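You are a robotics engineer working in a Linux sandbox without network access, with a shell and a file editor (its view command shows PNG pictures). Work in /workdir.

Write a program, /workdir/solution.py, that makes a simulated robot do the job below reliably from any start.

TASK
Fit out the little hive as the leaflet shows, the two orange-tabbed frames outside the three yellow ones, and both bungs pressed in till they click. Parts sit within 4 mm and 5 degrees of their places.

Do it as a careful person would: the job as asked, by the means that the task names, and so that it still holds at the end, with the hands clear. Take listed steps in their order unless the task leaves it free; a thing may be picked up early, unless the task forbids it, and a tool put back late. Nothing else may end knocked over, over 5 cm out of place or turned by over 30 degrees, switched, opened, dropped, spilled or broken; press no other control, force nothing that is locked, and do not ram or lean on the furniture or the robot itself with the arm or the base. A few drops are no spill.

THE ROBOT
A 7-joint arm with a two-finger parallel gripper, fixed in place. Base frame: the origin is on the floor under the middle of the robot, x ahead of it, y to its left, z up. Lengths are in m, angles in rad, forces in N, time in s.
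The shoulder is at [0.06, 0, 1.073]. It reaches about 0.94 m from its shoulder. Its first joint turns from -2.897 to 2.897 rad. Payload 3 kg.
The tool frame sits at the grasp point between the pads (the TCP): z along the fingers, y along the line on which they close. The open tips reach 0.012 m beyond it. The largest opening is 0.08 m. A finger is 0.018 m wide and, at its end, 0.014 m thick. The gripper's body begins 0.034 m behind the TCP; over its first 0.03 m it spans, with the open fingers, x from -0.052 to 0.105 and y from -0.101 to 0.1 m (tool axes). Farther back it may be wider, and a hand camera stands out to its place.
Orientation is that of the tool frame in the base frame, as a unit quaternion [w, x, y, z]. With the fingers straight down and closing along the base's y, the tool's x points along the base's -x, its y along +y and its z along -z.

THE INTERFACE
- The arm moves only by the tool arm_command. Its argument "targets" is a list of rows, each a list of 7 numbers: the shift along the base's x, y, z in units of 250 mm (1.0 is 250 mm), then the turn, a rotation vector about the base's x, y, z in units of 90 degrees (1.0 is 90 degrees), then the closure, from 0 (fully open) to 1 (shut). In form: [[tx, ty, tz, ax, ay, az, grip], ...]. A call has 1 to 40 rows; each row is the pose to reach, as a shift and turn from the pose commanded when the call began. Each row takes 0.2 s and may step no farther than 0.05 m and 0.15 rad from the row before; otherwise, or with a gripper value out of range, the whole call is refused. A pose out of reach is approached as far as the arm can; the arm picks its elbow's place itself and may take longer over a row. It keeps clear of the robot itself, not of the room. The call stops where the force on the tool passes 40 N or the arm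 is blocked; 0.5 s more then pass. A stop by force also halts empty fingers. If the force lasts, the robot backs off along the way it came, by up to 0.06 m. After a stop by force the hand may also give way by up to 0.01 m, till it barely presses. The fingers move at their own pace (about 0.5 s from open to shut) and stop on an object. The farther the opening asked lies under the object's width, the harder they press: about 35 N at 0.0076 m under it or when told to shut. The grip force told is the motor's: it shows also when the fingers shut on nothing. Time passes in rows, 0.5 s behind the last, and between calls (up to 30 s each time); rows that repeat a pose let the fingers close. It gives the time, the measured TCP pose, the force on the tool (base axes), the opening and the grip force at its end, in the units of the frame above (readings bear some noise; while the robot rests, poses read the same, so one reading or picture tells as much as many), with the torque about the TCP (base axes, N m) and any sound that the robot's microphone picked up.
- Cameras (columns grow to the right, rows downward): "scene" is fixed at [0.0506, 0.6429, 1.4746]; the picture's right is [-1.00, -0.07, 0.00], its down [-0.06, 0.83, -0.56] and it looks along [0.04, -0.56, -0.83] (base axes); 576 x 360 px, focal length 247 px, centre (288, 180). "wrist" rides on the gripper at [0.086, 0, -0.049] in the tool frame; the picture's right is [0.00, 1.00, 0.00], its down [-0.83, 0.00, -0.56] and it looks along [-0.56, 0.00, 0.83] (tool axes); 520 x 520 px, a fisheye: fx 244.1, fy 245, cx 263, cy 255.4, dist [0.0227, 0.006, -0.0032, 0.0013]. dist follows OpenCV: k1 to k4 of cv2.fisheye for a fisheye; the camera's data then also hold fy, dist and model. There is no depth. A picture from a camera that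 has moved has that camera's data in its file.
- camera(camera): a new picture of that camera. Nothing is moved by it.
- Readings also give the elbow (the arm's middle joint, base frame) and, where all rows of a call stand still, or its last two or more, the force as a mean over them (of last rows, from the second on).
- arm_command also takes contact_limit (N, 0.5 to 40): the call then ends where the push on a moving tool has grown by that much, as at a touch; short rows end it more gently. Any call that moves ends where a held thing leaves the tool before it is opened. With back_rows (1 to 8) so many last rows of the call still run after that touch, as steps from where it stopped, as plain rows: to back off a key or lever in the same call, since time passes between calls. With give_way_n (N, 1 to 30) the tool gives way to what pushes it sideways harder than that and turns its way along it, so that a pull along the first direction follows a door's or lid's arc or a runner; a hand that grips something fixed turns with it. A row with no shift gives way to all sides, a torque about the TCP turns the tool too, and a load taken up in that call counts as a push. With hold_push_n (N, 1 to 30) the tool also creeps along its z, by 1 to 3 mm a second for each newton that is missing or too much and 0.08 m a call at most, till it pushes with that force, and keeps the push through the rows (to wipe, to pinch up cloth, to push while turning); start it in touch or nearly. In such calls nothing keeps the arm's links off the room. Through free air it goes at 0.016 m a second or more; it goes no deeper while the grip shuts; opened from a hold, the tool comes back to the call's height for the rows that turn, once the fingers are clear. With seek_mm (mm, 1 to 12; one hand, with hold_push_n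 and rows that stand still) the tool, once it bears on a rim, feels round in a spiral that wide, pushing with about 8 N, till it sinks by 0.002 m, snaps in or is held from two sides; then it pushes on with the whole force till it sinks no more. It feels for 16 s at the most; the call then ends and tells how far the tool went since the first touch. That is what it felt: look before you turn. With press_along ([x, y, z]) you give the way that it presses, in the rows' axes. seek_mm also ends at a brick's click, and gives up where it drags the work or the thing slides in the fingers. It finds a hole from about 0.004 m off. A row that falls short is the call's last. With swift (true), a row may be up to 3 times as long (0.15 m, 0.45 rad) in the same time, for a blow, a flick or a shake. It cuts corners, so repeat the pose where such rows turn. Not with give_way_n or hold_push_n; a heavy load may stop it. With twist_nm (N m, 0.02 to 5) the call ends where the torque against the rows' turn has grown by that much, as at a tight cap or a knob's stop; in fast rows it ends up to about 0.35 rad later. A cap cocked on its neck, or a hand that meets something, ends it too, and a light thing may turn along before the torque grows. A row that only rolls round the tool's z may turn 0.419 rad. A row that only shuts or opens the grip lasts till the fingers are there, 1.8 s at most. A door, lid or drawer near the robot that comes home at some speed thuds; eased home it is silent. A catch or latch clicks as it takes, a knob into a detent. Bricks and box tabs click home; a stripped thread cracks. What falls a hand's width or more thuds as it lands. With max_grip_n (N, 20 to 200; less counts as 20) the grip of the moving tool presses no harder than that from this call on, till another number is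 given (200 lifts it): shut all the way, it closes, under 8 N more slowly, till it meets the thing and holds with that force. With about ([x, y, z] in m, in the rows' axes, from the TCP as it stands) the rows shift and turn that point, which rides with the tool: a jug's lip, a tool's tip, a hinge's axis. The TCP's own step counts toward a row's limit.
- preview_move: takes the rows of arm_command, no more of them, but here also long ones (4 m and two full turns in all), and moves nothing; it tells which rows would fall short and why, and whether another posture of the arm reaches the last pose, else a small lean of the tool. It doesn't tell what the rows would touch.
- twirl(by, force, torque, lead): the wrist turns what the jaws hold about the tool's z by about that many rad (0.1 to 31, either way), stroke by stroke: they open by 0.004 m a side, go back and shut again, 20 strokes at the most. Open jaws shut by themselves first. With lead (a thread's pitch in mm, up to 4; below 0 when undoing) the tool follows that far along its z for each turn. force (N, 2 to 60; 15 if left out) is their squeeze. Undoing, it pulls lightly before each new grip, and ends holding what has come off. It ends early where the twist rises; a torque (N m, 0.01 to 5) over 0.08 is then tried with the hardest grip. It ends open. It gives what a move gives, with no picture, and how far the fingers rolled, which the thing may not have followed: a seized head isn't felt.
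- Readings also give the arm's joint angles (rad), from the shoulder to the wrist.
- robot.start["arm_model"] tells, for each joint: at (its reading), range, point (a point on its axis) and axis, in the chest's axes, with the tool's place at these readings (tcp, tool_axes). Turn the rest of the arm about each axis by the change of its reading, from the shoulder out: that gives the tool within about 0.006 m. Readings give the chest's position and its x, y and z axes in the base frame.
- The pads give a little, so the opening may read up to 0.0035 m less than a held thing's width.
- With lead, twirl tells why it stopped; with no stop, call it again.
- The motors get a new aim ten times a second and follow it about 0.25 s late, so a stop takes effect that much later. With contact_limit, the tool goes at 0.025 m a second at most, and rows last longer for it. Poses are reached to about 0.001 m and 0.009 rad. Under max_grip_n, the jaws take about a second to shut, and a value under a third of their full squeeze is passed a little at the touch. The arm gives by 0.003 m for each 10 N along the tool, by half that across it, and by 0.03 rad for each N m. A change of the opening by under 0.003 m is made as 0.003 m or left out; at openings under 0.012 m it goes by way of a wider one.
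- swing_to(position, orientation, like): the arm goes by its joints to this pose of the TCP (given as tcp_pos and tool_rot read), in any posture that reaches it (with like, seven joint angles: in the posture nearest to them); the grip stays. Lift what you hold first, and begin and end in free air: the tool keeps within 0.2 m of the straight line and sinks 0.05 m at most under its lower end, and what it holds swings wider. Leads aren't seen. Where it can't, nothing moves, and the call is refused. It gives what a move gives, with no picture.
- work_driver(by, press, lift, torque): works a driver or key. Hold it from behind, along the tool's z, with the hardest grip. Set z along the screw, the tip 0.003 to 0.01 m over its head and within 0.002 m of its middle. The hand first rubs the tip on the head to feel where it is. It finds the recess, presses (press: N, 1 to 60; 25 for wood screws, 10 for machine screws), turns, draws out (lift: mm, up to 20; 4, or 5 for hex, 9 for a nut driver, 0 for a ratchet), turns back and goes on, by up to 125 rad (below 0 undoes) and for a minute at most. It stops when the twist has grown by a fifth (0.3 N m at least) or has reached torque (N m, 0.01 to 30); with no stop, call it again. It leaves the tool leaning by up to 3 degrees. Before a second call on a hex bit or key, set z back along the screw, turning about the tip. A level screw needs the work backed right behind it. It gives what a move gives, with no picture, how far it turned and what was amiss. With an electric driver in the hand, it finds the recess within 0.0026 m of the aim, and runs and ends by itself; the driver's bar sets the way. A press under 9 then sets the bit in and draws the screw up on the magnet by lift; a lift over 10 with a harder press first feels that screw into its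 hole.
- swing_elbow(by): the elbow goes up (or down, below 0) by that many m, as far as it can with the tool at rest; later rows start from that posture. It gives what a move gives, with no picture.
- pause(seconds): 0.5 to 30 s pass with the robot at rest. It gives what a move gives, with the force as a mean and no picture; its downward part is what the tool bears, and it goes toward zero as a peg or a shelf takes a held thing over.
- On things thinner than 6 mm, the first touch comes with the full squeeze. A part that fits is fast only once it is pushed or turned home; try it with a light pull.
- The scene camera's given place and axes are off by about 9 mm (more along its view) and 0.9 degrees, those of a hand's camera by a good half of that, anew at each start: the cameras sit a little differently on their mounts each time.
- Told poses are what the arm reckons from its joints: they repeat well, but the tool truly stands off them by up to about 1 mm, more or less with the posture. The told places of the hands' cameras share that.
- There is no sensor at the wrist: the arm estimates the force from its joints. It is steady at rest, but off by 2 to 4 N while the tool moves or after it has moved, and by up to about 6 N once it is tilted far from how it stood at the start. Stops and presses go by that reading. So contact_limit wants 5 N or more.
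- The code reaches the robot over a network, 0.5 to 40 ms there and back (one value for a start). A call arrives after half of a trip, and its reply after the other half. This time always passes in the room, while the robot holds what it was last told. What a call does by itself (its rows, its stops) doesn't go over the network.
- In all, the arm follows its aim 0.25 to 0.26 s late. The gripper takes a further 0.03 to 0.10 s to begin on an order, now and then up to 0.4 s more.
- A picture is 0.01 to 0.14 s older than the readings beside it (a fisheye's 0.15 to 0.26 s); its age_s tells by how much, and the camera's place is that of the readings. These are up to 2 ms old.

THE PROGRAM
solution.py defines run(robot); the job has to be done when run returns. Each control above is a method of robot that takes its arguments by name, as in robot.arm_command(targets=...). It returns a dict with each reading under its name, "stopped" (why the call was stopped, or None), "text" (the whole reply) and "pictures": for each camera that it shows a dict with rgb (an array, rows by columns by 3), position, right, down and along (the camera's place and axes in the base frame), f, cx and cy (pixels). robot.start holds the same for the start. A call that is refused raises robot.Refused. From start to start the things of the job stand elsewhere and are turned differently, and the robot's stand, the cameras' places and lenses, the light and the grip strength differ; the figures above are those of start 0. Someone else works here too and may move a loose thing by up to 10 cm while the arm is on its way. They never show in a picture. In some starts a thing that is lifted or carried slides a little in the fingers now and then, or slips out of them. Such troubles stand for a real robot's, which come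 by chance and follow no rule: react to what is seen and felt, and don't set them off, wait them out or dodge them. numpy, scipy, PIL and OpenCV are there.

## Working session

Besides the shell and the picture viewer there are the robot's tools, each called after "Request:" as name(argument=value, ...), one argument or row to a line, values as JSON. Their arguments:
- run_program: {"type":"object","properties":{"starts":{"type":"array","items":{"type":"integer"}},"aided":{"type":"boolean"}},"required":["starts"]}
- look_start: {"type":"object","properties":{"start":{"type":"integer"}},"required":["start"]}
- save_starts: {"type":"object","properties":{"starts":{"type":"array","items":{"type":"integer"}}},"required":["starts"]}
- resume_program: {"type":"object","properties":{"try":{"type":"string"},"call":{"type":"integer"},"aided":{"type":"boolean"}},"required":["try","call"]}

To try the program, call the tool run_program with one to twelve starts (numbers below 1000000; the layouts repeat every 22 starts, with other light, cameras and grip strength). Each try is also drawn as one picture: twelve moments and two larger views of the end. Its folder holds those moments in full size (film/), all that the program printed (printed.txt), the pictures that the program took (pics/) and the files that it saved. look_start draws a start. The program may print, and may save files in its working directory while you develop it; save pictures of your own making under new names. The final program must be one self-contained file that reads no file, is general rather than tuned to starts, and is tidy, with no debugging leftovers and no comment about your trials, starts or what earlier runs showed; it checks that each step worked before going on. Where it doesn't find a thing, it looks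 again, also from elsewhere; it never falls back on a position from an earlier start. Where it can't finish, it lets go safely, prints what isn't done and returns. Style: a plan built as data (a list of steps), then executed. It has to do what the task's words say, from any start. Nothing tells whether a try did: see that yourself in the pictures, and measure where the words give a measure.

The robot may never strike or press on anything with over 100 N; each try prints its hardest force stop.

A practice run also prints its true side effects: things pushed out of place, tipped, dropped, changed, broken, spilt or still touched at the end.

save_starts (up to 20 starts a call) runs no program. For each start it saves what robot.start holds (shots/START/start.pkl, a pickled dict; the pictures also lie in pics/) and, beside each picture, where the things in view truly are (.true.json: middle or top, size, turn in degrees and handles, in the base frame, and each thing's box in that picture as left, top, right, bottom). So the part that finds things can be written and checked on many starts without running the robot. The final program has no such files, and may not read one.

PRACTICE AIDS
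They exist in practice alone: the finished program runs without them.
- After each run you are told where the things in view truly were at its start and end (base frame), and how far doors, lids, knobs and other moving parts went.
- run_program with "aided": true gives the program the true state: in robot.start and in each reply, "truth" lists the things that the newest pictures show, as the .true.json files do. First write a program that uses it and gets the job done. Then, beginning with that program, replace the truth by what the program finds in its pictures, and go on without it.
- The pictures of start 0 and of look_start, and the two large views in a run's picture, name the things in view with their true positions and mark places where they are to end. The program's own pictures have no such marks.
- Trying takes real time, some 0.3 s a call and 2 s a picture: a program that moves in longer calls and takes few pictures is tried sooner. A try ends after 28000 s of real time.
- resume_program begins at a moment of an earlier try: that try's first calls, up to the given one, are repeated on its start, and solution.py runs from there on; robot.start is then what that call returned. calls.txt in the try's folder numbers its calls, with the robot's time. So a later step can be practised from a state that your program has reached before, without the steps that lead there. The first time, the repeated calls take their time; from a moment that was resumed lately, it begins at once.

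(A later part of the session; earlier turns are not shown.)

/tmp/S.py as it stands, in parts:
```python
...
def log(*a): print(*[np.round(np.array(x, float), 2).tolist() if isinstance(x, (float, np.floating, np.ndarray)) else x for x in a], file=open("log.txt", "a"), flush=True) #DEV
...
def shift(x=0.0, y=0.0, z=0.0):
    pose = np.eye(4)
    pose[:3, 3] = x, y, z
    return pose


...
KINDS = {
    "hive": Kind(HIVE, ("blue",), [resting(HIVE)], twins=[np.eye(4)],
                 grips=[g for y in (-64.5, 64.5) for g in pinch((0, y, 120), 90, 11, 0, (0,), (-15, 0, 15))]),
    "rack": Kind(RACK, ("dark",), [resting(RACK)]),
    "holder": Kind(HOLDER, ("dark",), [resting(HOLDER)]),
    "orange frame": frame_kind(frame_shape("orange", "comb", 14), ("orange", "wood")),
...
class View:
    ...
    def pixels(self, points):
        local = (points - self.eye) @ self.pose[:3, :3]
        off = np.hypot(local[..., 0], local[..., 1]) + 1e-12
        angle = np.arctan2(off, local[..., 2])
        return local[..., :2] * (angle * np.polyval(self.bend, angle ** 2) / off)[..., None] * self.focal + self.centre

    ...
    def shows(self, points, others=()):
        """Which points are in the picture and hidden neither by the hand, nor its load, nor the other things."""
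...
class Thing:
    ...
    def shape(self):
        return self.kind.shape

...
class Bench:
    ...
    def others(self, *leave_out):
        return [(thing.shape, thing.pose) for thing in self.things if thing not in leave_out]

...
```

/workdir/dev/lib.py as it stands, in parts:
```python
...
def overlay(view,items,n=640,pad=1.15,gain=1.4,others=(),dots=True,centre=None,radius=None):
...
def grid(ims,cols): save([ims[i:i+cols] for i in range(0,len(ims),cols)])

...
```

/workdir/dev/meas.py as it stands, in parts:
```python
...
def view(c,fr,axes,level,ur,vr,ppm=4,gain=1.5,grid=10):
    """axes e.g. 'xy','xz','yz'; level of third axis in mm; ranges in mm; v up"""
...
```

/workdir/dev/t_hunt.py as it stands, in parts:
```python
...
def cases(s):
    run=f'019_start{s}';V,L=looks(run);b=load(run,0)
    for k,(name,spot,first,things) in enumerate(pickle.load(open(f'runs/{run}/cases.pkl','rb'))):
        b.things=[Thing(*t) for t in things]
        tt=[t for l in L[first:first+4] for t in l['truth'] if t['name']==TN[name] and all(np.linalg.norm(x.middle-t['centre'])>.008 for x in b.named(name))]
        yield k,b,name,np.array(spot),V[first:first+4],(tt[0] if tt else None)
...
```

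```bash
cd /workdir; cat dev/sh.sh dev/build.py dev/ed.py dev/lib.py dev/t_hunt.py dev/looks.py dev/x_data.py dev/x_drop.py dev/t_state.py dev/t_route.py dev/t_stock.py
```

```text
short () 
{ 
    sed -E 's/stopped in row ([0-9]+): the force on the tool changed.*as the tool got/touch \1/; s/: the held thing left the tool; the commanded pose is now the measured one/ LEFT/' | grep -v -E '^(tcp_pos|tool_rot|force|wrist_t|gripper_w|grip_f|joint|elbow|chest|time_s)' | cut -c1-${1:-150}
}
export OMP_NUM_THREADS=1 OPENBLAS_NUM_THREADS=1
two() { python3 $1 "$2" "${@:4}" > /tmp/a.txt 2>&1 & python3 $1 "$3" "${@:4}" > /tmp/b.txt 2>&1; wait; cat /tmp/a.txt /tmp/b.txt; }
import glob,sys
src=''.join(open(f).read() for f in sorted(glob.glob('/workdir/src/*.py')))
if 'final' in sys.argv: src=''.join(l for l in src.splitlines(True) if not l.rstrip().endswith('#DEV'))
for a in sys.argv[1:]:
    if a.endswith('.py'): src+='\n\n'+open(a).read()
open('/workdir/solution.py','w').write(src.rstrip()+'\n')
compile(src,'solution.py','exec');print(len(src.splitlines()),'lines')
def sub(f,old,new,count=1):
    p='/workdir/src/'+f;s=open(p).read()
    assert old in s,(f,old)
    open(p,'w').write(s.replace(old,new) if count==0 else s.replace(old,new,count))
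def between(f,a,b,new):
    p='/workdir/src/'+f;s=open(p).read()
    i=s.index(a);j=s.index(b,i) if b else len(s)
    open(p,'w').write(s[:i]+new+s[j:])
import sys,glob,json,os,time
import numpy as np,cv2
from PIL import Image
os.chdir('/workdir')
src=''.join(open(f).read() for f in sorted(glob.glob('src/*.py')))
import types
S=types.ModuleType('S'); sys.modules['S']=S; open('/tmp/S.py','w').write(src); exec(compile(src,'/tmp/S.py','exec'),S.__dict__)
globals().update({k:v for k,v in S.__dict__.items() if not k.startswith('__')})
def pic(p):
    c=json.load(open(p+'.json')); c['rgb']=np.array(Image.open(p+'.png').convert('RGB')); return c
_c=pic('start0/pics/000_wrist'); 
def _told(c):
    T=shift(*c['position']); T[:3,:3]=Rotation.from_matrix(np.array([c['right'],c['down'],c['along']]).T).as_matrix(); return T
def tool_of(r):
    q=r['tool_rot']; T=shift(*r['tcp_pos']); T[:3,:3]=Rotation.from_quat([*q[1:],q[0]]).as_matrix(); return T
def run_views(run,mount=np.zeros(6),opening=0.08):
    import pickle
    d=glob.glob(f'runs/{run}')+glob.glob(f'runs/{run}_*'); d=d[0]; s=int(d.split('start')[1])
    fs=sorted(glob.glob(d+'/pics/*wrist.png')); cs=[pic(f[:-4]) for f in fs]
    st=pickle.load(open(f'shots/{s if os.path.exists(f"shots/{s}") else s%22}/start.pkl','rb'))
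    M=inv(_told(st['pictures']['wrist']))@tool_of(st)
    return [View(c,_told(c)@M,opening,mount) for c in cs]
def truth(s):
    th={}
    for c in ('scene','wrist'):
        for t in json.load(open(f'shots/{s}/pics/000_{c}.true.json'))['things']: th[(t['name'],tuple(t['centre']))]=t
    return list(th.values())
def true_pose(t,shape):
    R=turn(z=t['yaw']*DEG)
    if t['tilt'] and 'gate' in t['name']: R=R@turn(x=t['tilt']*DEG)
    return shift(*t['centre'])@R@shift(*-shape.middle)
def overlay(view,items,n=640,pad=1.15,gain=1.4,others=(),dots=True,centre=None,radius=None):
    sh,T=items[0]; c=apply(T,sh.middle if centre is None else np.array(centre)*MM); rad=(sh.radius if radius is None else radius*MM)*pad
    d=unit(c-view.eye); u=unit(np.cross(d,[0,0,1.]) if abs(d[2])<0.97 else np.cross(d,view.pose[:3,1])); v=np.cross(d,u)
    a=(np.arange(n)+.5)/n*2*rad-rad
    P=c+a[None,:,None]*u+a[:,None,None]*v
    m=view.pixels(P).astype(np.float32); im=cv2.remap(view.rgb,m[...,0],m[...,1],cv2.INTER_CUBIC)
    im=np.clip(255*(im/255.)**(1/gain),0,255).astype(np.uint8)
    L=np.linalg.norm(c-view.eye)
    for sh,T in items:
        if not dots: break
        i=visible_edges(sh,T,view,others); p=apply(T,sh.edge[i])-view.eye; p=p*(L/(p@d))[:,None]
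        for x,y in zip((p@u+rad)/2/rad*n-.5,(p@v+rad)/2/rad*n-.5):
            if abs(x)<3000 and abs(y)<3000: cv2.circle(im,(int(x*16),int(y*16)),20,(255,0,0),-1,cv2.LINE_AA,4)
    return im
def save(rows,f='dev/m.png'):
    rs=[]
    for r in rows:
        if not len(r): continue
        h=max(i.shape[0] for i in r); rs.append(np.hstack([np.pad(i,((0,h-i.shape[0]),(0,4),(0,0))) for i in r]))
    w=max(r.shape[1] for r in rs)
    Image.fromarray(np.vstack([np.pad(r,((0,4),(0,w-r.shape[1]),(0,0))) for r in rs])).save(f)
def grid(ims,cols): save([ims[i:i+cols] for i in range(0,len(ims),cols)])

def refine_model(shape,T,V,sym=(0,1),others=(),show=True,free=(2,3,4),widths=(3,2,1.5,1,1),minw=6):
    """solve for a shift of each axis-aligned plane (mm)"""
    E=[Edges(shape,T,v,others,6) for v in V]; E=[e for e in E if len(e.index)>3]
    keys={}
    def key(p,n):
        a=int(np.abs(n).argmax())
        if abs(n[a])<0.999:
            if shape.smooth.any() and abs(n[2])<0.01: return ('r',round(float(np.hypot(p[0] if abs(p[0])<.04 else abs(p[0])-.07,p[1]))*1000),1),1
            return ('s',round(float(p@n)*1000,1),round(abs(n[2]),1)),1
        c=round(p[a]*1000,2); s=int(np.sign(n[a]))
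        if a in sym and c<0: return ('xyz'[a],-c,-s),1
        return ('xyz'[a],c,s),1
    rows=[]
    for e in E:
        r=[]
        for k,i in enumerate(e.index):
            p=shape.edge[i];n1,n2=shape.one[i],shape.two[i];g=e.rate[k]@T[:3,:3]
            if shape.smooth[i]: r.append([(keys.setdefault(key(p,unit(n1+n2)+[0.01,0.05,0])[0],len(keys)),g@unit(n1+n2))]);continue
            A=np.linalg.pinv(np.array([n1,n2]))
            r.append([(keys.setdefault(key(p,n)[0],len(keys)),g@A[:,j]) for j,n in enumerate((n1,n2))])
        rows.append(r)
    Js=[]
    for e,r in zip(E,rows):
        J=np.zeros((len(r),len(keys)))
        for k,x in enumerate(r):
            for j,g in x: J[k,j]+=g*0.0015
        Js.append(np.c_[J,(e.jacobian(T)*[.02,.02,.02,.002,.002,.002])[:,list(free)]])
    a=settle(E,Js,np.zeros(Js[0].shape[1]),widths)
    W=sum((J**2).T@e.match(J@a,1)[1] for e,J in zip(E,Js))
    if show:
        print(' | '.join(f"{k[0]}{k[1]:g}{'+' if k[2]>0 else '-'} -> {k[1]+(k[2] if k[0] in 'xyz' else 1)*a[j]*1.5:.1f} ({W[j]:.0f})" for k,j in sorted(keys.items()) if W[j]>minw))
        print('pose',np.round(a[len(keys):]*np.array([1.146,1.146,1.146,2,2,2])[list(free)],2))
    return a

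def state(run,n):
    import pickle
    return pickle.load(open((glob.glob(f'runs/{run}')+glob.glob(f'runs/{run}*'))[0]+f'/state{n}.pkl','rb'))
def named_views(run,opening=0.08):
    d=(glob.glob(f'runs/{run}')+glob.glob(f'runs/{run}*'))[0]
    V=run_views(run,state(run,0)['mount'],opening)
    return dict(zip([int(os.path.basename(f).split('_')[0]) for f in sorted(glob.glob(d+'/pics/*wrist.png'))],V))
import sys;sys.path.insert(0,'/workdir/dev')
from looks import *
import pickle
S.log=lambda *a:None
TN={'hive':'hive box','orange frame':'full comb frame','yellow frame':'wax sheet frame','grid':'queen excluder grid','feeder':'green feeder','float':'cork float','gate':'entrance gate','crown board':'crown board','bung':'red bung','roof':'hive roof'}
def cases(s):
    run=f'019_start{s}';V,L=looks(run);b=load(run,0)
    for k,(name,spot,first,things) in enumerate(pickle.load(open(f'runs/{run}/cases.pkl','rb'))):
        b.things=[Thing(*t) for t in things]
        tt=[t for l in L[first:first+4] for t in l['truth'] if t['name']==TN[name] and all(np.linalg.norm(x.middle-t['centre'])>.008 for x in b.named(name))]
        yield k,b,name,np.array(spot),V[first:first+4],(tt[0] if tt else None)
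if __name__=='__main__':
  ims=[]
  for s in eval(sys.argv[1]):
    for k,b,name,spot,views,t in cases(s):
        if len(sys.argv)>2 and name not in sys.argv[2]: continue
        t0=time.time();kind=KINDS[name]
        bounds=np.array([[*(spot[:2]-.25),b.table-.008],[*(spot[:2]+.25),b.table+.2]])
        H=Hunt(kind,views,b.others(),b.table,b.table_rgb,bounds);t1=time.time()
        R=H.best(6);t2=time.time()
        out=[]
        for sc,p in R:
            p2,e=fit(kind.shape,p,views,p@shift(*kind.shape.middle),[6*DEG,6*DEG,6*DEG*(not kind.round),4*MM,4*MM,4*MM],b.others(),4)
            s2=H.score(p2[None],H.marks(600))[0]
            out.append((e*s2,sc,s2,e,p2))
        out.sort(key=lambda o:-o[0])
        f=lambda o:f"{o[1]:.2f}>{o[2]:.2f} e{o[3]:.2f} "+(f"d{np.linalg.norm(apply(o[4],kind.shape.middle)-t['centre'])/MM:.0f} a{np.arccos(o[4][2,2])/DEG:.0f}" if t else '')
        print(s,k,name[:8],t and t['tilt'],'|',f(out[0]),'|',f(out[1]),f'{t1-t0:.0f}+{t2-t1:.0f}+{time.time()-t2:.0f}s',flush=True)
        pickle.dump(out[0][4],open(f'/tmp/h_{s}_{k}.pkl','wb'))
import sys;sys.path.insert(0,'/workdir/dev')
from t_state import *
def looks(run):
    V=list(named_views(run).values())[1:]
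    T=[float(l.split()[1]) for l in open(f'runs/{run}/calls.txt') if l.split()[3]=='camera']
    L=[json.loads(l) for l in open(f'runs/{run}/looks.jsonl')]
    for v,l,t in zip(V,L,T): v.opening=l['opening'];l['t']=t
    return V,L
def after(L,t): return [i for i,l in enumerate(L) if l['t']>t+.1][0]
import json, pickle
_look = Bench.look
def _look2(b):
    cam = b.arm.robot.camera
    got = {}
    class R:
        def camera(s, camera):
            got.update(cam(camera=camera)); return got
    real, b.arm.robot = b.arm.robot, R()
    try: v = _look(b)
    finally: b.arm.robot = real
    tr = got.get("truth") or []
    tr = tr["things"] if isinstance(tr, dict) and "things" in tr else tr
    print(json.dumps(dict(t=got.get("time_s"), opening=v.opening, held=b.held and b.held.name, truth=tr, things=[(t.name, t.pose.round(5).tolist(), t.fitted) for t in b.things])), file=open("looks.jsonl", "a"))
    return v
Bench.look = _look2
_arun = Arm.run
def _arun2(a, poses, **o):
    t0, p0 = a.reply["time_s"], a.tool[:3, 3]
    ok = _arun(a, poses, **o)
    if not ok and "left the tool" in a.reply["stopped"]:
        log("  SLIP call began", t0, "ended", a.reply["time_s"], p0 / MM, a.tool[:3, 3] / MM, a.opening / MM, repr(a.reply["text"][-200:]))
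    return ok
Arm.run = _arun2
_do = Job.do
def _do2(j, todo):
    try: _do(j, todo)
    except Trouble as t:
        print("GAVE UP", todo[0].words, t); log("GAVE UP", t)
        j.let_go()
        j.bad = getattr(j, "bad", 0) + 1
        if j.bad > 2: raise
Job.do = _do2
ATTEMPTS = 5
def run(robot):
    import random
    job = Job(robot); b, arm, P = job.bench, job.arm, job.planner
    b.survey()
    rnd = random.Random(int(abs(b.hive.pose[0, 3]) * 1e7))
    def dump(n): pickle.dump(dict(things=[(t.name, t.pose, t.fitted) for t in b.things], mount=b.mount, table=b.table, rgb=b.table_rgb, ground=b.ground, time=arm.reply["time_s"], asked=arm.asked, reach=arm.reach.__dict__), open(f"state{n}.pkl", "wb"))
    dump(0)
    k = rnd.choice([0, 1, 2, 3, 4])
    for n in range(k): job.do(PLAN[n:])
    cases = []
    for n in [k] + rnd.sample([5, 6, 7, 8, 10], 4) + [rnd.choice([9, 12, 11])]:
        step = PLAN[n]
        try:
            thing = [t for t in b.named(step.part) if not t.fitted][0]
            seat = b.hive.pose @ (step.seat if step.base == "hive" else at(83, 0, 72) if n == 7 else step.seat @ at(0, 0, 122))
            way = P.best(thing, thing.pose, P.seats(step, seat @ inv(step.seat)), P.upright(step, thing.kind.grips)) or P.best(thing, thing.pose, [(thing.pose, 0)], [g for g in thing.kind.grips if g.square])
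            job.take(thing, way, 0)
            goal = way.goal if apart(way.goal, thing.pose)[0] > .02 else shift(*(seat - thing.pose)[:3, 3]) @ thing.pose
            tool = b.above(raised(goal @ inv(b.in_hand), .02))
            got = []; real = arm.run; arm.run = lambda poses, **o: got.append(poses) or True
            arm.travel(tool, b.level(), b.outline(), 0.03); arm.run = real
            poses = got[0]; cut = rnd.randint(int(.3 * len(poses)), len(poses) - 1)
            rows = [[*((p - arm.tool)[:3, 3] / 0.25), *(rotvec(p @ inv(arm.tool)) / (np.pi / 2)), 1 if i < cut else 1 - (way.grip.width + .012) / .08] for i, p in enumerate(poses[:min(cut + 3, len(poses))] + [poses[min(cut + 2, len(poses) - 1)]] * 2)]
            if len(rows) > 40: rows = rows[:40]; rows[-1][6] = rows[-2][6] = 0.2
            arm._note(robot.arm_command(targets=np.round(rows, 5).tolist()))
            spot = apply(arm.tool @ b.in_hand, thing.shape.middle)
            b.held = None; b.things.remove(thing); arm.asked = .08
            first = sum(1 for _ in open("looks.jsonl"))
            b.look_over(spot)
            cases.append((thing.name, spot.tolist(), first, [(t.name, t.pose, t.fitted) for t in b.things]))
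            pickle.dump(cases, open("cases.pkl", "wb"))
        except Exception as e:
            print(step.part, repr(e)[:100]); b.held = None
            try: job.rise()
            except Exception: pass
import sys;sys.path.insert(0,'/workdir/dev')
from t_stock import *
def load(run,n):
    st=state(run,n)
    class A: pass
    a=A();a.reach=Reach.__new__(Reach);a.reach.__dict__.update(st['reach'])
    b=Bench(a);b.things=[Thing(*t) for t in st['things']];b.mount,b.table,b.table_rgb,b.ground=st['mount'],st['table'],st['rgb'],st['ground']
    return b
if __name__=='__main__':
  for s in eval(sys.argv[2]):
    b=load(f'{sys.argv[1]}_start{s}/'[:-1],0) if 0 else load(f'{sys.argv[1]}_start{s}',0);report(b,s%22)
import sys;sys.path.insert(0,'/workdir/dev')
from t_plan import *
from plan_lay import draw
ims=[]
for s in eval(sys.argv[1]):
    b=bench(s);P=Planner(b);o=f'{s:2d} ';t0=time.time()
    for n,st in enumerate(PLAN):
        t1=time.time();todo=PLAN[n:]
        w=P.hive_move(todo if st.part=='crown board' else todo[:1],todo) if n<10 else None
        if w: d,a=apart(b.hive.pose,w.goal);o+=f'HIVE@{n} {d/MM:.0f}mm {a/DEG:.0f}deg ({time.time()-t1:.0f}s) ';b.moved(b.hive,w.goal)
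        for k in range(4):
            c=[(P.next_move(t,st),t) for t in b.named(st.part) if not t.fitted][:1]
            w,th=c[0]
            if not w: o+=f'**{st.part} STUCK** ';break
            tag=f'{lean_of(th.pose@w.grip.pose)/DEG:.0f}>{lean_of(w.goal@w.grip.pose)/DEG:.0f}'
            if w.final:
                if k or st.part=='gate' or tag!='0>0': o+=f'{st.part[:2]}{tag}'+(f' fall{(w.goal[2,3]-.754)/MM:.0f} ' if st.part=='gate' else ' ')
                if st.part=='gate' and 'draw' in sys.argv: ims.append(draw(b.others()+hand_parts(th.pose@w.grip.pose,.03),str(s)))
                break
            o+=f'{st.part[:2].upper()}[{tag} {apart(th.pose,w.goal)[0]/MM:.0f}] ';th.pose=w.goal
        th.pose=b.named(st.base)[0].pose@st.seat;th.fitted=True
    print(o,f'{time.time()-t0:.0f}s',flush=True)
if ims: grid(ims,4)
import sys;sys.path.insert(0,'/workdir/dev')
from t_col import *
NAMES={'hive':HIVE,'rack':RACK,'roof':ROOF,'crown board':CROWN,'holder':HOLDER,'feeder':FEEDER,'float':FLOAT,'bung':BUNG,'gate':GATE,'orange frame':SH['full comb frame'],'yellow frame':SH['wax sheet frame'],'grid':GRID}
def report(b,s):
    it=world(s);o=''
    for t in b.things:
        c=[(np.linalg.norm(apply(T,sh.middle)-t.middle),T) for sh,T in it if sh is NAMES[t.name]]
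        d,T=min(c,key=lambda p:p[0]);a=min(apart(T@w,t.pose)[1] for w in t.kind.twins)
        o+=f"{t.name[:4]} {d/MM:.1f}/{0 if t.kind.round else a/DEG:.1f} "
    print(' =>',s,f'table {b.table:.4f}',o,'MISSING',b.missing())
if __name__=='__main__':
  if 'q' in sys.argv: S.log=lambda *a:None
  for s in [int(a) for a in sys.argv[1:] if a.isdigit()]:
    V=run_views(f'012_start{s}');b=Bench(None);t0=time.time()
    b.take_stock(V[1:9]);print(time.time()-t0)
    report(b,s)
```

```bash
cd /workdir; . dev/sh.sh; for d in runs/01[5689]*; do if grep -q -E "SLIP|left the tool" $d/log.txt 2>/dev/null; then echo "## $d"; grep -E "^==|SLIP|left the tool|  way" $d/log.txt | grep -B2 -A1 -E "left the tool" | grep -v "^--" | short 170; fi; done | grep -v "stop:" | head -120
```

```text
## runs/015_start0
== orange frame in slot 5 88.0
  way orange frame True False 0.0 46.0 [781.98, 264.85, 765.78]
  TROUBLE stopped in row 4 LEFT
  way orange frame True False 0.0 46.0 [781.98, 264.85, 765.78]
  TROUBLE stopped in row 23 LEFT
## runs/016_start11
== orange frame in slot 1 34.8
  way orange frame True False 0.0 46.0 [718.35, 221.89, 765.64]
  SLIP call began 66.1 ended 70.9 [805.8, -22.2, 841.9] [717.8, 221.1, 983.2] 0.0 '9]\nchest position: [-0.0001, -0.0001, 1.073]\nchest axes: [[1.0, 0.0, 0.0], [0.0, 1.0,
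  TROUBLE stopped in row 22 LEFT
== orange frame in slot 5 162.6
## runs/016_start12
== yellow frame in slot 4 213.5
  way yellow frame True False 0.0 46.0 [761.99, 215.39, 766.05]
  SLIP call began 239.8 ended 242.0 [763.1, 217.7, 984.2] [763.1, 216.8, 949.6] 0.0 '443]\nchest position: [0.0002, 0.0001, 1.0731]\nchest axes: [[1.0, 0.0, 0.0], [0.0, 1
  way yellow frame True False 0.29 46.0 [762.22, 214.73, 766.05]
== grid beside the frames 302.4
  way grid True False 0.0 46.0 [758.77, 268.47, 760.05]
  SLIP call began 318.6 ended 319.9 [755.7, 2.2, 842.9] [755.0, 3.1, 925.9] 0.0 '411]\nchest position: [0.0002, 0.0001, 1.0731]\nchest axes: [[1.0, 0.0, 0.0], [0.0, 1.0, 
  TROUBLE stopped in row 4 LEFT
  way grid True False 0.0 46.0 [758.77, 268.47, 760.05]
  SLIP call began 355.4 ended 356.5 [754.7, 4.2, 842.7] [755.0, 3.8, 927.0] 0.0 'est position: [0.0001, 0.0001, 1.0731]\nchest axes: [[1.0, 0.0, 0.0002], [0.0, 1.0, 0.0],
  TROUBLE stopped in row 4 LEFT
  way grid True False 0.0 46.0 [758.77, 268.47, 760.05]
## runs/016_start8
  way roof True False 0.0 30.0 [802.78, 197.83, 848.53]
  way roof True False 0.12 30.0 [803.16, 195.91, 848.53]
  SLIP call began 861.7 ended 863.8 [677.2, 479.8, 806.1] [677.3, 479.1, 954.1] 0.0 '967]\nchest position: [-0.0001, 0.0002, 1.073]\nchest axes: [[1.0, 0.0, 0.0], [0.0, 1
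  TROUBLE stopped in row 7 LEFT
  way roof True False 0.0 30.0 [803.16, 195.91, 848.53]
  SLIP call began 929.7 ended 931.4 [672.4, 478.0, 807.0] [672.4, 478.5, 889.8] 0.0 '967]\nchest position: [-0.0001, 0.0002, 1.073]\nchest axes: [[1.0, 0.0, 0.0], [0.0, 1
  TROUBLE stopped in row 4 LEFT
  way roof True False 0.0 30.0 [803.16, 195.91, 848.53]
## runs/018_start14
== first bung pressed in 122.7
  way bung True False 15.0 46.0 [808.35, 279.9, 862.57]
  SLIP call began 158.3 ended 166.4 [808.3, 280.1, 931.9] [580.4, -199.6, 1040.3] 0.0 'tion: [-0.0001, -0.0001, 1.0731]\nchest axes: [[1.0, 0.0, 0.0], [0.0, 1.0, 0.0], [0
  TROUBLE stopped in row 38 LEFT
## runs/018_start18
== crown board on the hive 37.0
  way crown board True False 0.0 40.0 [718.06, 278.41, 861.95]
  SLIP call began 105.5 ended 108.7 [511.6, 589.2, 761.5] [532.8, 557.5, 913.7] 0.0 '[-0.0001, 0.0001, 1.0731]\nchest axes: [[1.0, -0.0001, 0.0], [0.0001, 1.0, 0.0], [0.0
  TROUBLE stopped in row 13 LEFT
  way crown board True False 0.0 40.0 [718.09, 278.16, 861.95]
```

```bash
cd /workdir; . dev/sh.sh; (time two dev/t_stock.py 1 7 q 8 11 ) 2>&1 | cut -c1-330 | tail; cat dev/t_plan.py dev/resume.py
```

```text
20.807450532913208
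 => 7 table 0.7416 hive 2.2/0.0 crow 2.2/0.4 roof 1.6/0.1 oran 2.1/0.0 oran 1.8/0.1 yell 1.7/0.1 yell 1.7/0.1 yell 1.8/0.1 grid 1.8/0.0 feed 1.6/0.1 floa 1.7/0.3 bung 2.1/0.0 bung 2.1/0.0  MISSING ['holder', 'gate']
20.36188244819641
 => 8 table 0.7429 hive 3.5/0.3 crow 3.7/0.6 roof 3.1/0.3 oran 2.9/0.1 oran 3.3/0.2 yell 3.0/0.1 yell 3.0/0.1 yell 3.0/0.1 grid 2.9/0.1 feed 3.0/0.8 floa 3.5/0.4 bung 3.6/0.0 bung 3.6/0.0 hold 4.5/0.4 gate 3.1/0.4  MISSING []
20.99194645881653
 => 11 table 0.7395 hive 1.0/0.2 crow 0.5/0.5 roof 0.6/0.1 oran 0.9/0.0 oran 1.0/0.1 yell 0.8/0.1 yell 0.9/0.1 yell 1.0/0.1 grid 1.0/0.2 feed 0.9/0.1 floa 0.7/0.4 bung 1.0/0.0 bung 0.8/0.0 hold 2.4/0.1 gate 0.9/0.1  MISSING []

real	1m4.070s
user	2m6.516s
sys	0m0.475s
import sys;sys.path.insert(0,'/workdir/dev')
from t_stock import *
class FakeArm:
    def __init__(s,st): s.reach=Reach(st)
def bench(s):
    st=pickle.load(open(f'shots/{s}/start.pkl','rb'));b=Bench(FakeArm(st))
    for sh,T in world(s):
        n=[k for k,v in NAMES.items() if v is sh][0]
        T=T.copy()
        if sh is HIVE or abs(apply(T,sh.corners)[:,2].min()-0.74)<0.002: T[2,3]+=0.74-apply(T,sh.corners)[:,2].min()
        b.things.append(Thing(n,T))
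    b.ground=ConvexHull(np.vstack([apply(p,sh.corners)[:,:2] for sh,p in b.others()])).equations
    return b
if __name__=='__main__':
  for s in eval(sys.argv[1]):
    b=bench(s);P=Planner(b);o=f'{s:2d} ';t0=time.time()
    for st in PLAN:
        base=b.named(st.base)[0];seat=base.pose@st.seat
        th=[t for t in b.named(st.part) if not t.fitted][0]
        goals=[(raised(seat@turn(x=st.slant)@w,f),f/0.02) for w in th.kind.twins for f in np.arange(0,st.fall+MM,4*MM)]
        G=[g for g in th.kind.grips if g.square]
        w=P.best(th,th.pose,goals,G)
        if w: o+=f'{st.part[:2]}{lean_of(w.goal@w.grip.pose)/DEG:.0f}/{(w.opening-w.grip.width)/2/MM:.0f} '
        else:
            a=P.best(th,th.pose,[(th.pose,0)],th.kind.grips); c=any(P.best(th,g,[(g,0)],G) for g,_ in goals)
            o+=f"{st.part[:2].upper()}[{'%.0f'%(lean_of(th.pose@a.grip.pose)/DEG) if a else 'NOPICK'}{',r%.0f'%(np.arcsin(abs((th.pose@a.grip.pose)[2,1]))/DEG) if a and not a.grip.square else ''}{'' if c else ' NOSEAT'}] "
        th.pose=seat;th.fitted=True
    print(o,f'{time.time()-t0:.0f}s',flush=True)
"""usage: resume.py RUN STEP -> builds solution.py that goes on from that step; prints try and call"""
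import sys,glob,pickle,base64,subprocess
d='/workdir/runs/'+sys.argv[1];n=int(sys.argv[2]);last=int(sys.argv[3]) if len(sys.argv)>3 else 99
st=pickle.load(open(f'{d}/state{n}.pkl','rb'))
calls=[l.split() for l in open(d+'/calls.txt')]
call=max(int(c[0]) for c in calls if float(c[1])<=st['time']+0.06)
import numpy as np
def plain(x):
    if isinstance(x,np.ndarray): return ('A',x.tolist())
    if isinstance(x,dict): return {k:plain(v) for k,v in x.items()}
    if isinstance(x,(list,tuple)): return [plain(v) for v in x]
    return x.item() if isinstance(x,np.generic) else x
open('/tmp/extra.py','w').write(f'''
def _un(x):
    if isinstance(x,tuple): return np.array(x[1])
    if isinstance(x,dict): return {{k:_un(v) for k,v in x.items()}}
    if isinstance(x,list): return [_un(v) for v in x]
    return x
ST=_un({plain(st)!r})
Reach.__init__=lambda s,start: s.__dict__.update(ST["reach"])
def _survey(b):
    b.things=[Thing(*t) for t in ST["things"]]
    b.mount,b.table,b.table_rgb,b.ground,b.arm.asked=ST["mount"],ST["table"],ST["rgb"],ST["ground"],ST["asked"]
    b.look()
Bench.survey=_survey
_run=run
def run(robot):
    global PLAN
    if "tool_rot" not in robot.start: robot.start.update(robot.pause(seconds=0.5))
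    PLAN=PLAN[{n}:{last}]
    _run(robot)
''')
subprocess.run(['python3','/workdir/dev/build.py','/tmp/extra.py'])
print(d.split('/')[-1],call)
```

```bash
cd /workdir; . dev/sh.sh; cat > /tmp/v.py <<'E'
import sys;sys.path.insert(0,'/workdir/dev')
from t_hunt import *
ims=[]
for s in [1,2,3,9,13,4,5,6,16,17]:
    for k,b,name,spot,views,t in cases(s):
        if name!=sys.argv[1] or not t: continue
        print(s,k,t['tilt'],np.round(t['centre'],3),np.round(spot,3))
        c=np.array(t['centre'])
        vs=sorted(views,key=lambda v:-float(v.shows(c[None],b.others())[0])+np.linalg.norm(v.eye-c))[:2]
        for v in vs: ims.append(overlay(v,[(KINDS[name].shape,shift(*c)@shift(*-KINDS[name].shape.middle))],n=300,pad=1.5,gain=1.1,dots=False))
grid(ims,6)
E
python3 /tmp/v.py grid; grep -B3 -A8 "first bung" runs/018_start14/log.txt | short
```

```text
1 4 0 [0.73  0.143 0.81 ] [0.729 0.175 0.94 ]
2 4 133 [0.83  0.188 0.84 ] [0.813 0.176 0.941]
3 2 87 [0.941 0.156 0.745] [0.775 0.021 0.941]
9 3 98 [0.694 0.273 0.798] [0.707 0.277 0.942]
4 3 44 [0.621 0.108 0.845] [0.638 0.104 0.941]
5 3 87 [ 0.704 -0.002  0.745] [0.7   0.13  0.941]
6 1 84 [0.689 0.126 0.761] [0.667 0.071 0.941]
16 4 109 [0.541 0.05  0.763] [0.65  0.137 0.942]
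17 1 0 [0.773 0.125 0.81 ] [0.772 0.125 0.941]
   in hand [0.72, 0.72] [0.4, 0.4, -0.4, -0.2, -0.2, -0.3]
   left (0, 0) -0.57 [-0.5, -1.1, 1.8] [0.0, -0.03, 0.12]
   check 0.88 [0.2, -0.1, -0.2, 0.1, 0.0, 0.1]
== first bung pressed in 122.7
  way bung True False 15.0 46.0 [808.35, 279.9, 862.57]
   confirm bung 0.69 0.95 [0.4, -0.0, 0.0, 0.0, 0.0, 0.0]
   grip 28.6 40.8 [-0.1, -0.1, -0.2, 0.3, 0.2, -0.2]
   in hand [0.87, 0.87] [-0.4, 0.3, 1.7, -0.1, 0.3, 0.0]
   confirm crown board 0.83 0.08 [0.3, -0.1, 0.0, 0.0, 0.0, 0.1]
   stop: stopped in row 38 LEFT ['heard: thud'] [-0.6, 1.1, -1.4] [-0.1, 0.09, -0.01]
  SLIP call began 158.3 ended 166.4 [808.3, 280.1, 931.9] [580.4, -199.6, 1040.3] 0.0 'tion: [-0.0001, -0.0001, 1.0731]\nchest axes: [[1.0, 0.0, 0.0],
  TROUBLE stopped in row 38 LEFT
```

View /workdir/dev/m.png

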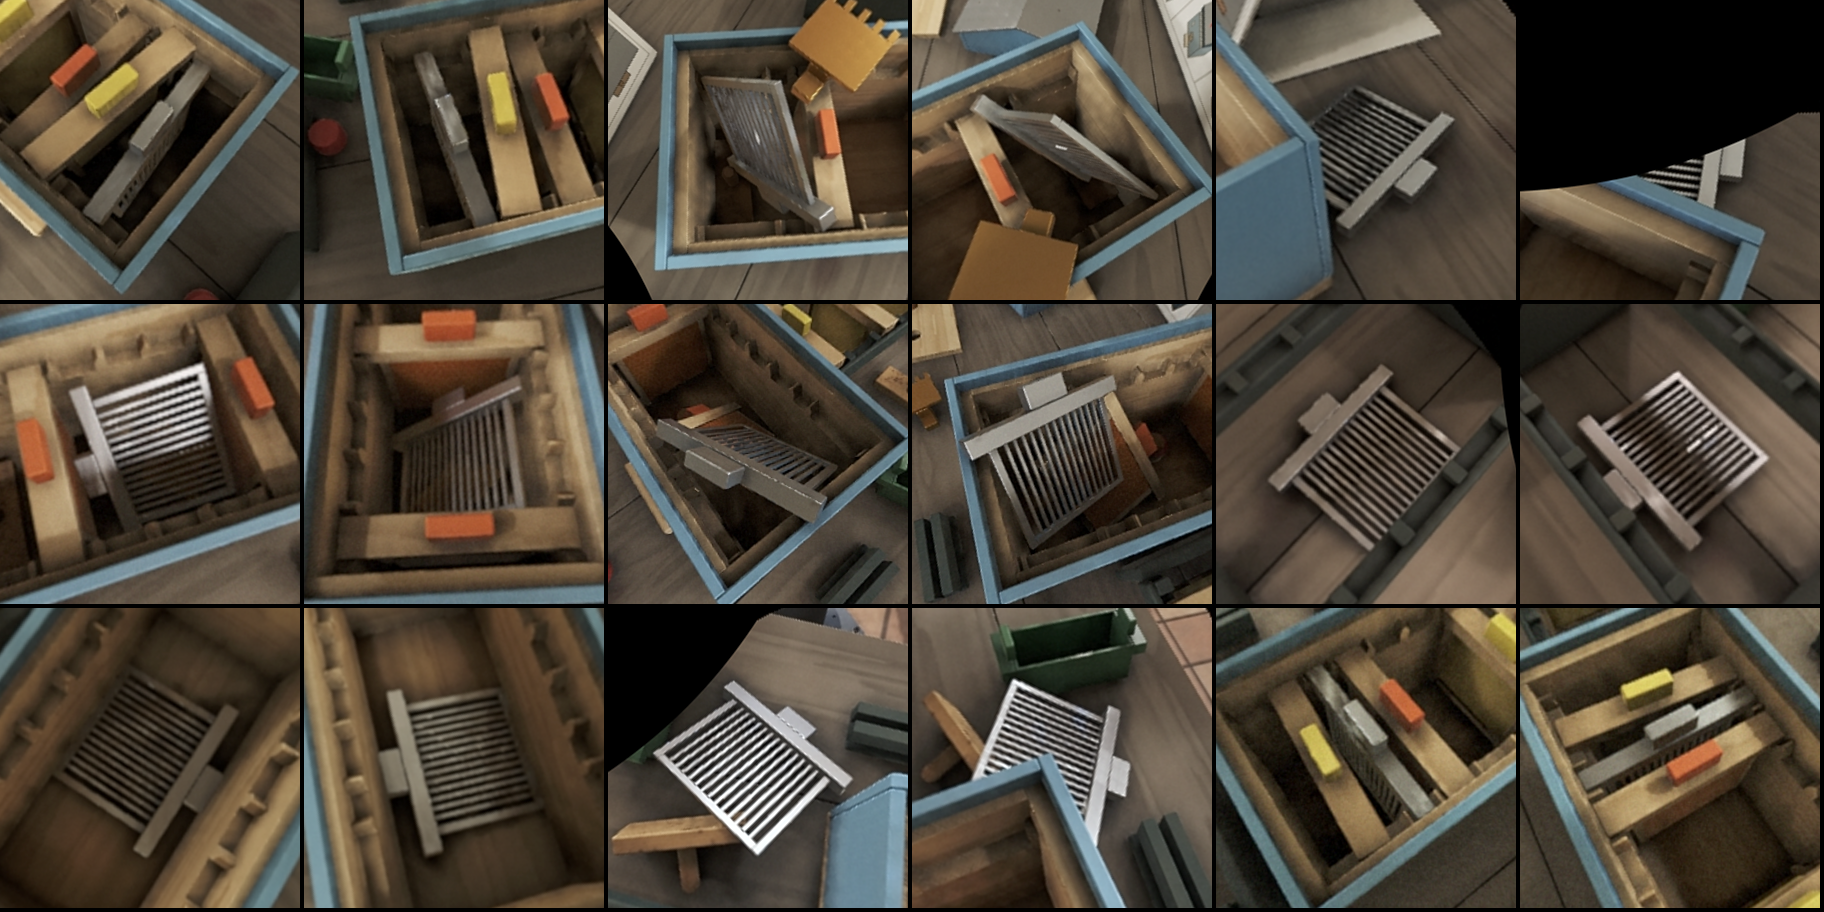

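```bash
cd /workdir; . dev/sh.sh; cat > /tmp/v.py <<'E'
import sys;sys.path.insert(0,'/workdir/dev')
from t_hunt import *
ims=[]
def stripes(view):
    g=np.log(view.image.mean(2)+8)
    e=np.abs(g-cv2.GaussianBlur(g,(0,0),2.0))
    return cv2.medianBlur(np.uint8(np.clip(e*400,0,255)),11)
for s in [2,9,5,6,16]:
    for k,b,name,spot,views,t in cases(s):
        if name!='grid' or not t: continue
        c=np.array(t['centre'])
        vs=sorted(views,key=lambda v:-float(v.shows(c[None],b.others())[0])+np.linalg.norm(v.eye-c))[:2]
        for v in vs:
            m=stripes(v);x,y=v.pixels(c).astype(int);print(s,np.median(m[y-8:y+8,x-8:x+8]),np.percentile(m,[50,90,97]))
            ims.append(cv2.resize(np.dstack([np.clip(m*5.,0,255).astype(np.uint8),v.rgb[...,1]//2,v.rgb[...,2]//2]),(360,360)))
grid(ims,5)
E
python3 /tmp/v.py
```

```text
2 15.0 [ 9. 42. 71.]
2 24.0 [ 9. 40. 62.]
9 128.0 [11. 44. 89.]
9 82.0 [11. 36. 74.]
5 178.0 [ 7. 35. 97.]
5 133.0 [ 8. 40. 83.]
6 122.0 [ 7. 38. 87.]
6 121.0 [ 6. 36. 82.]
16 220.0 [  9.  40. 114.]
16 136.5 [ 9. 41. 82.]
```

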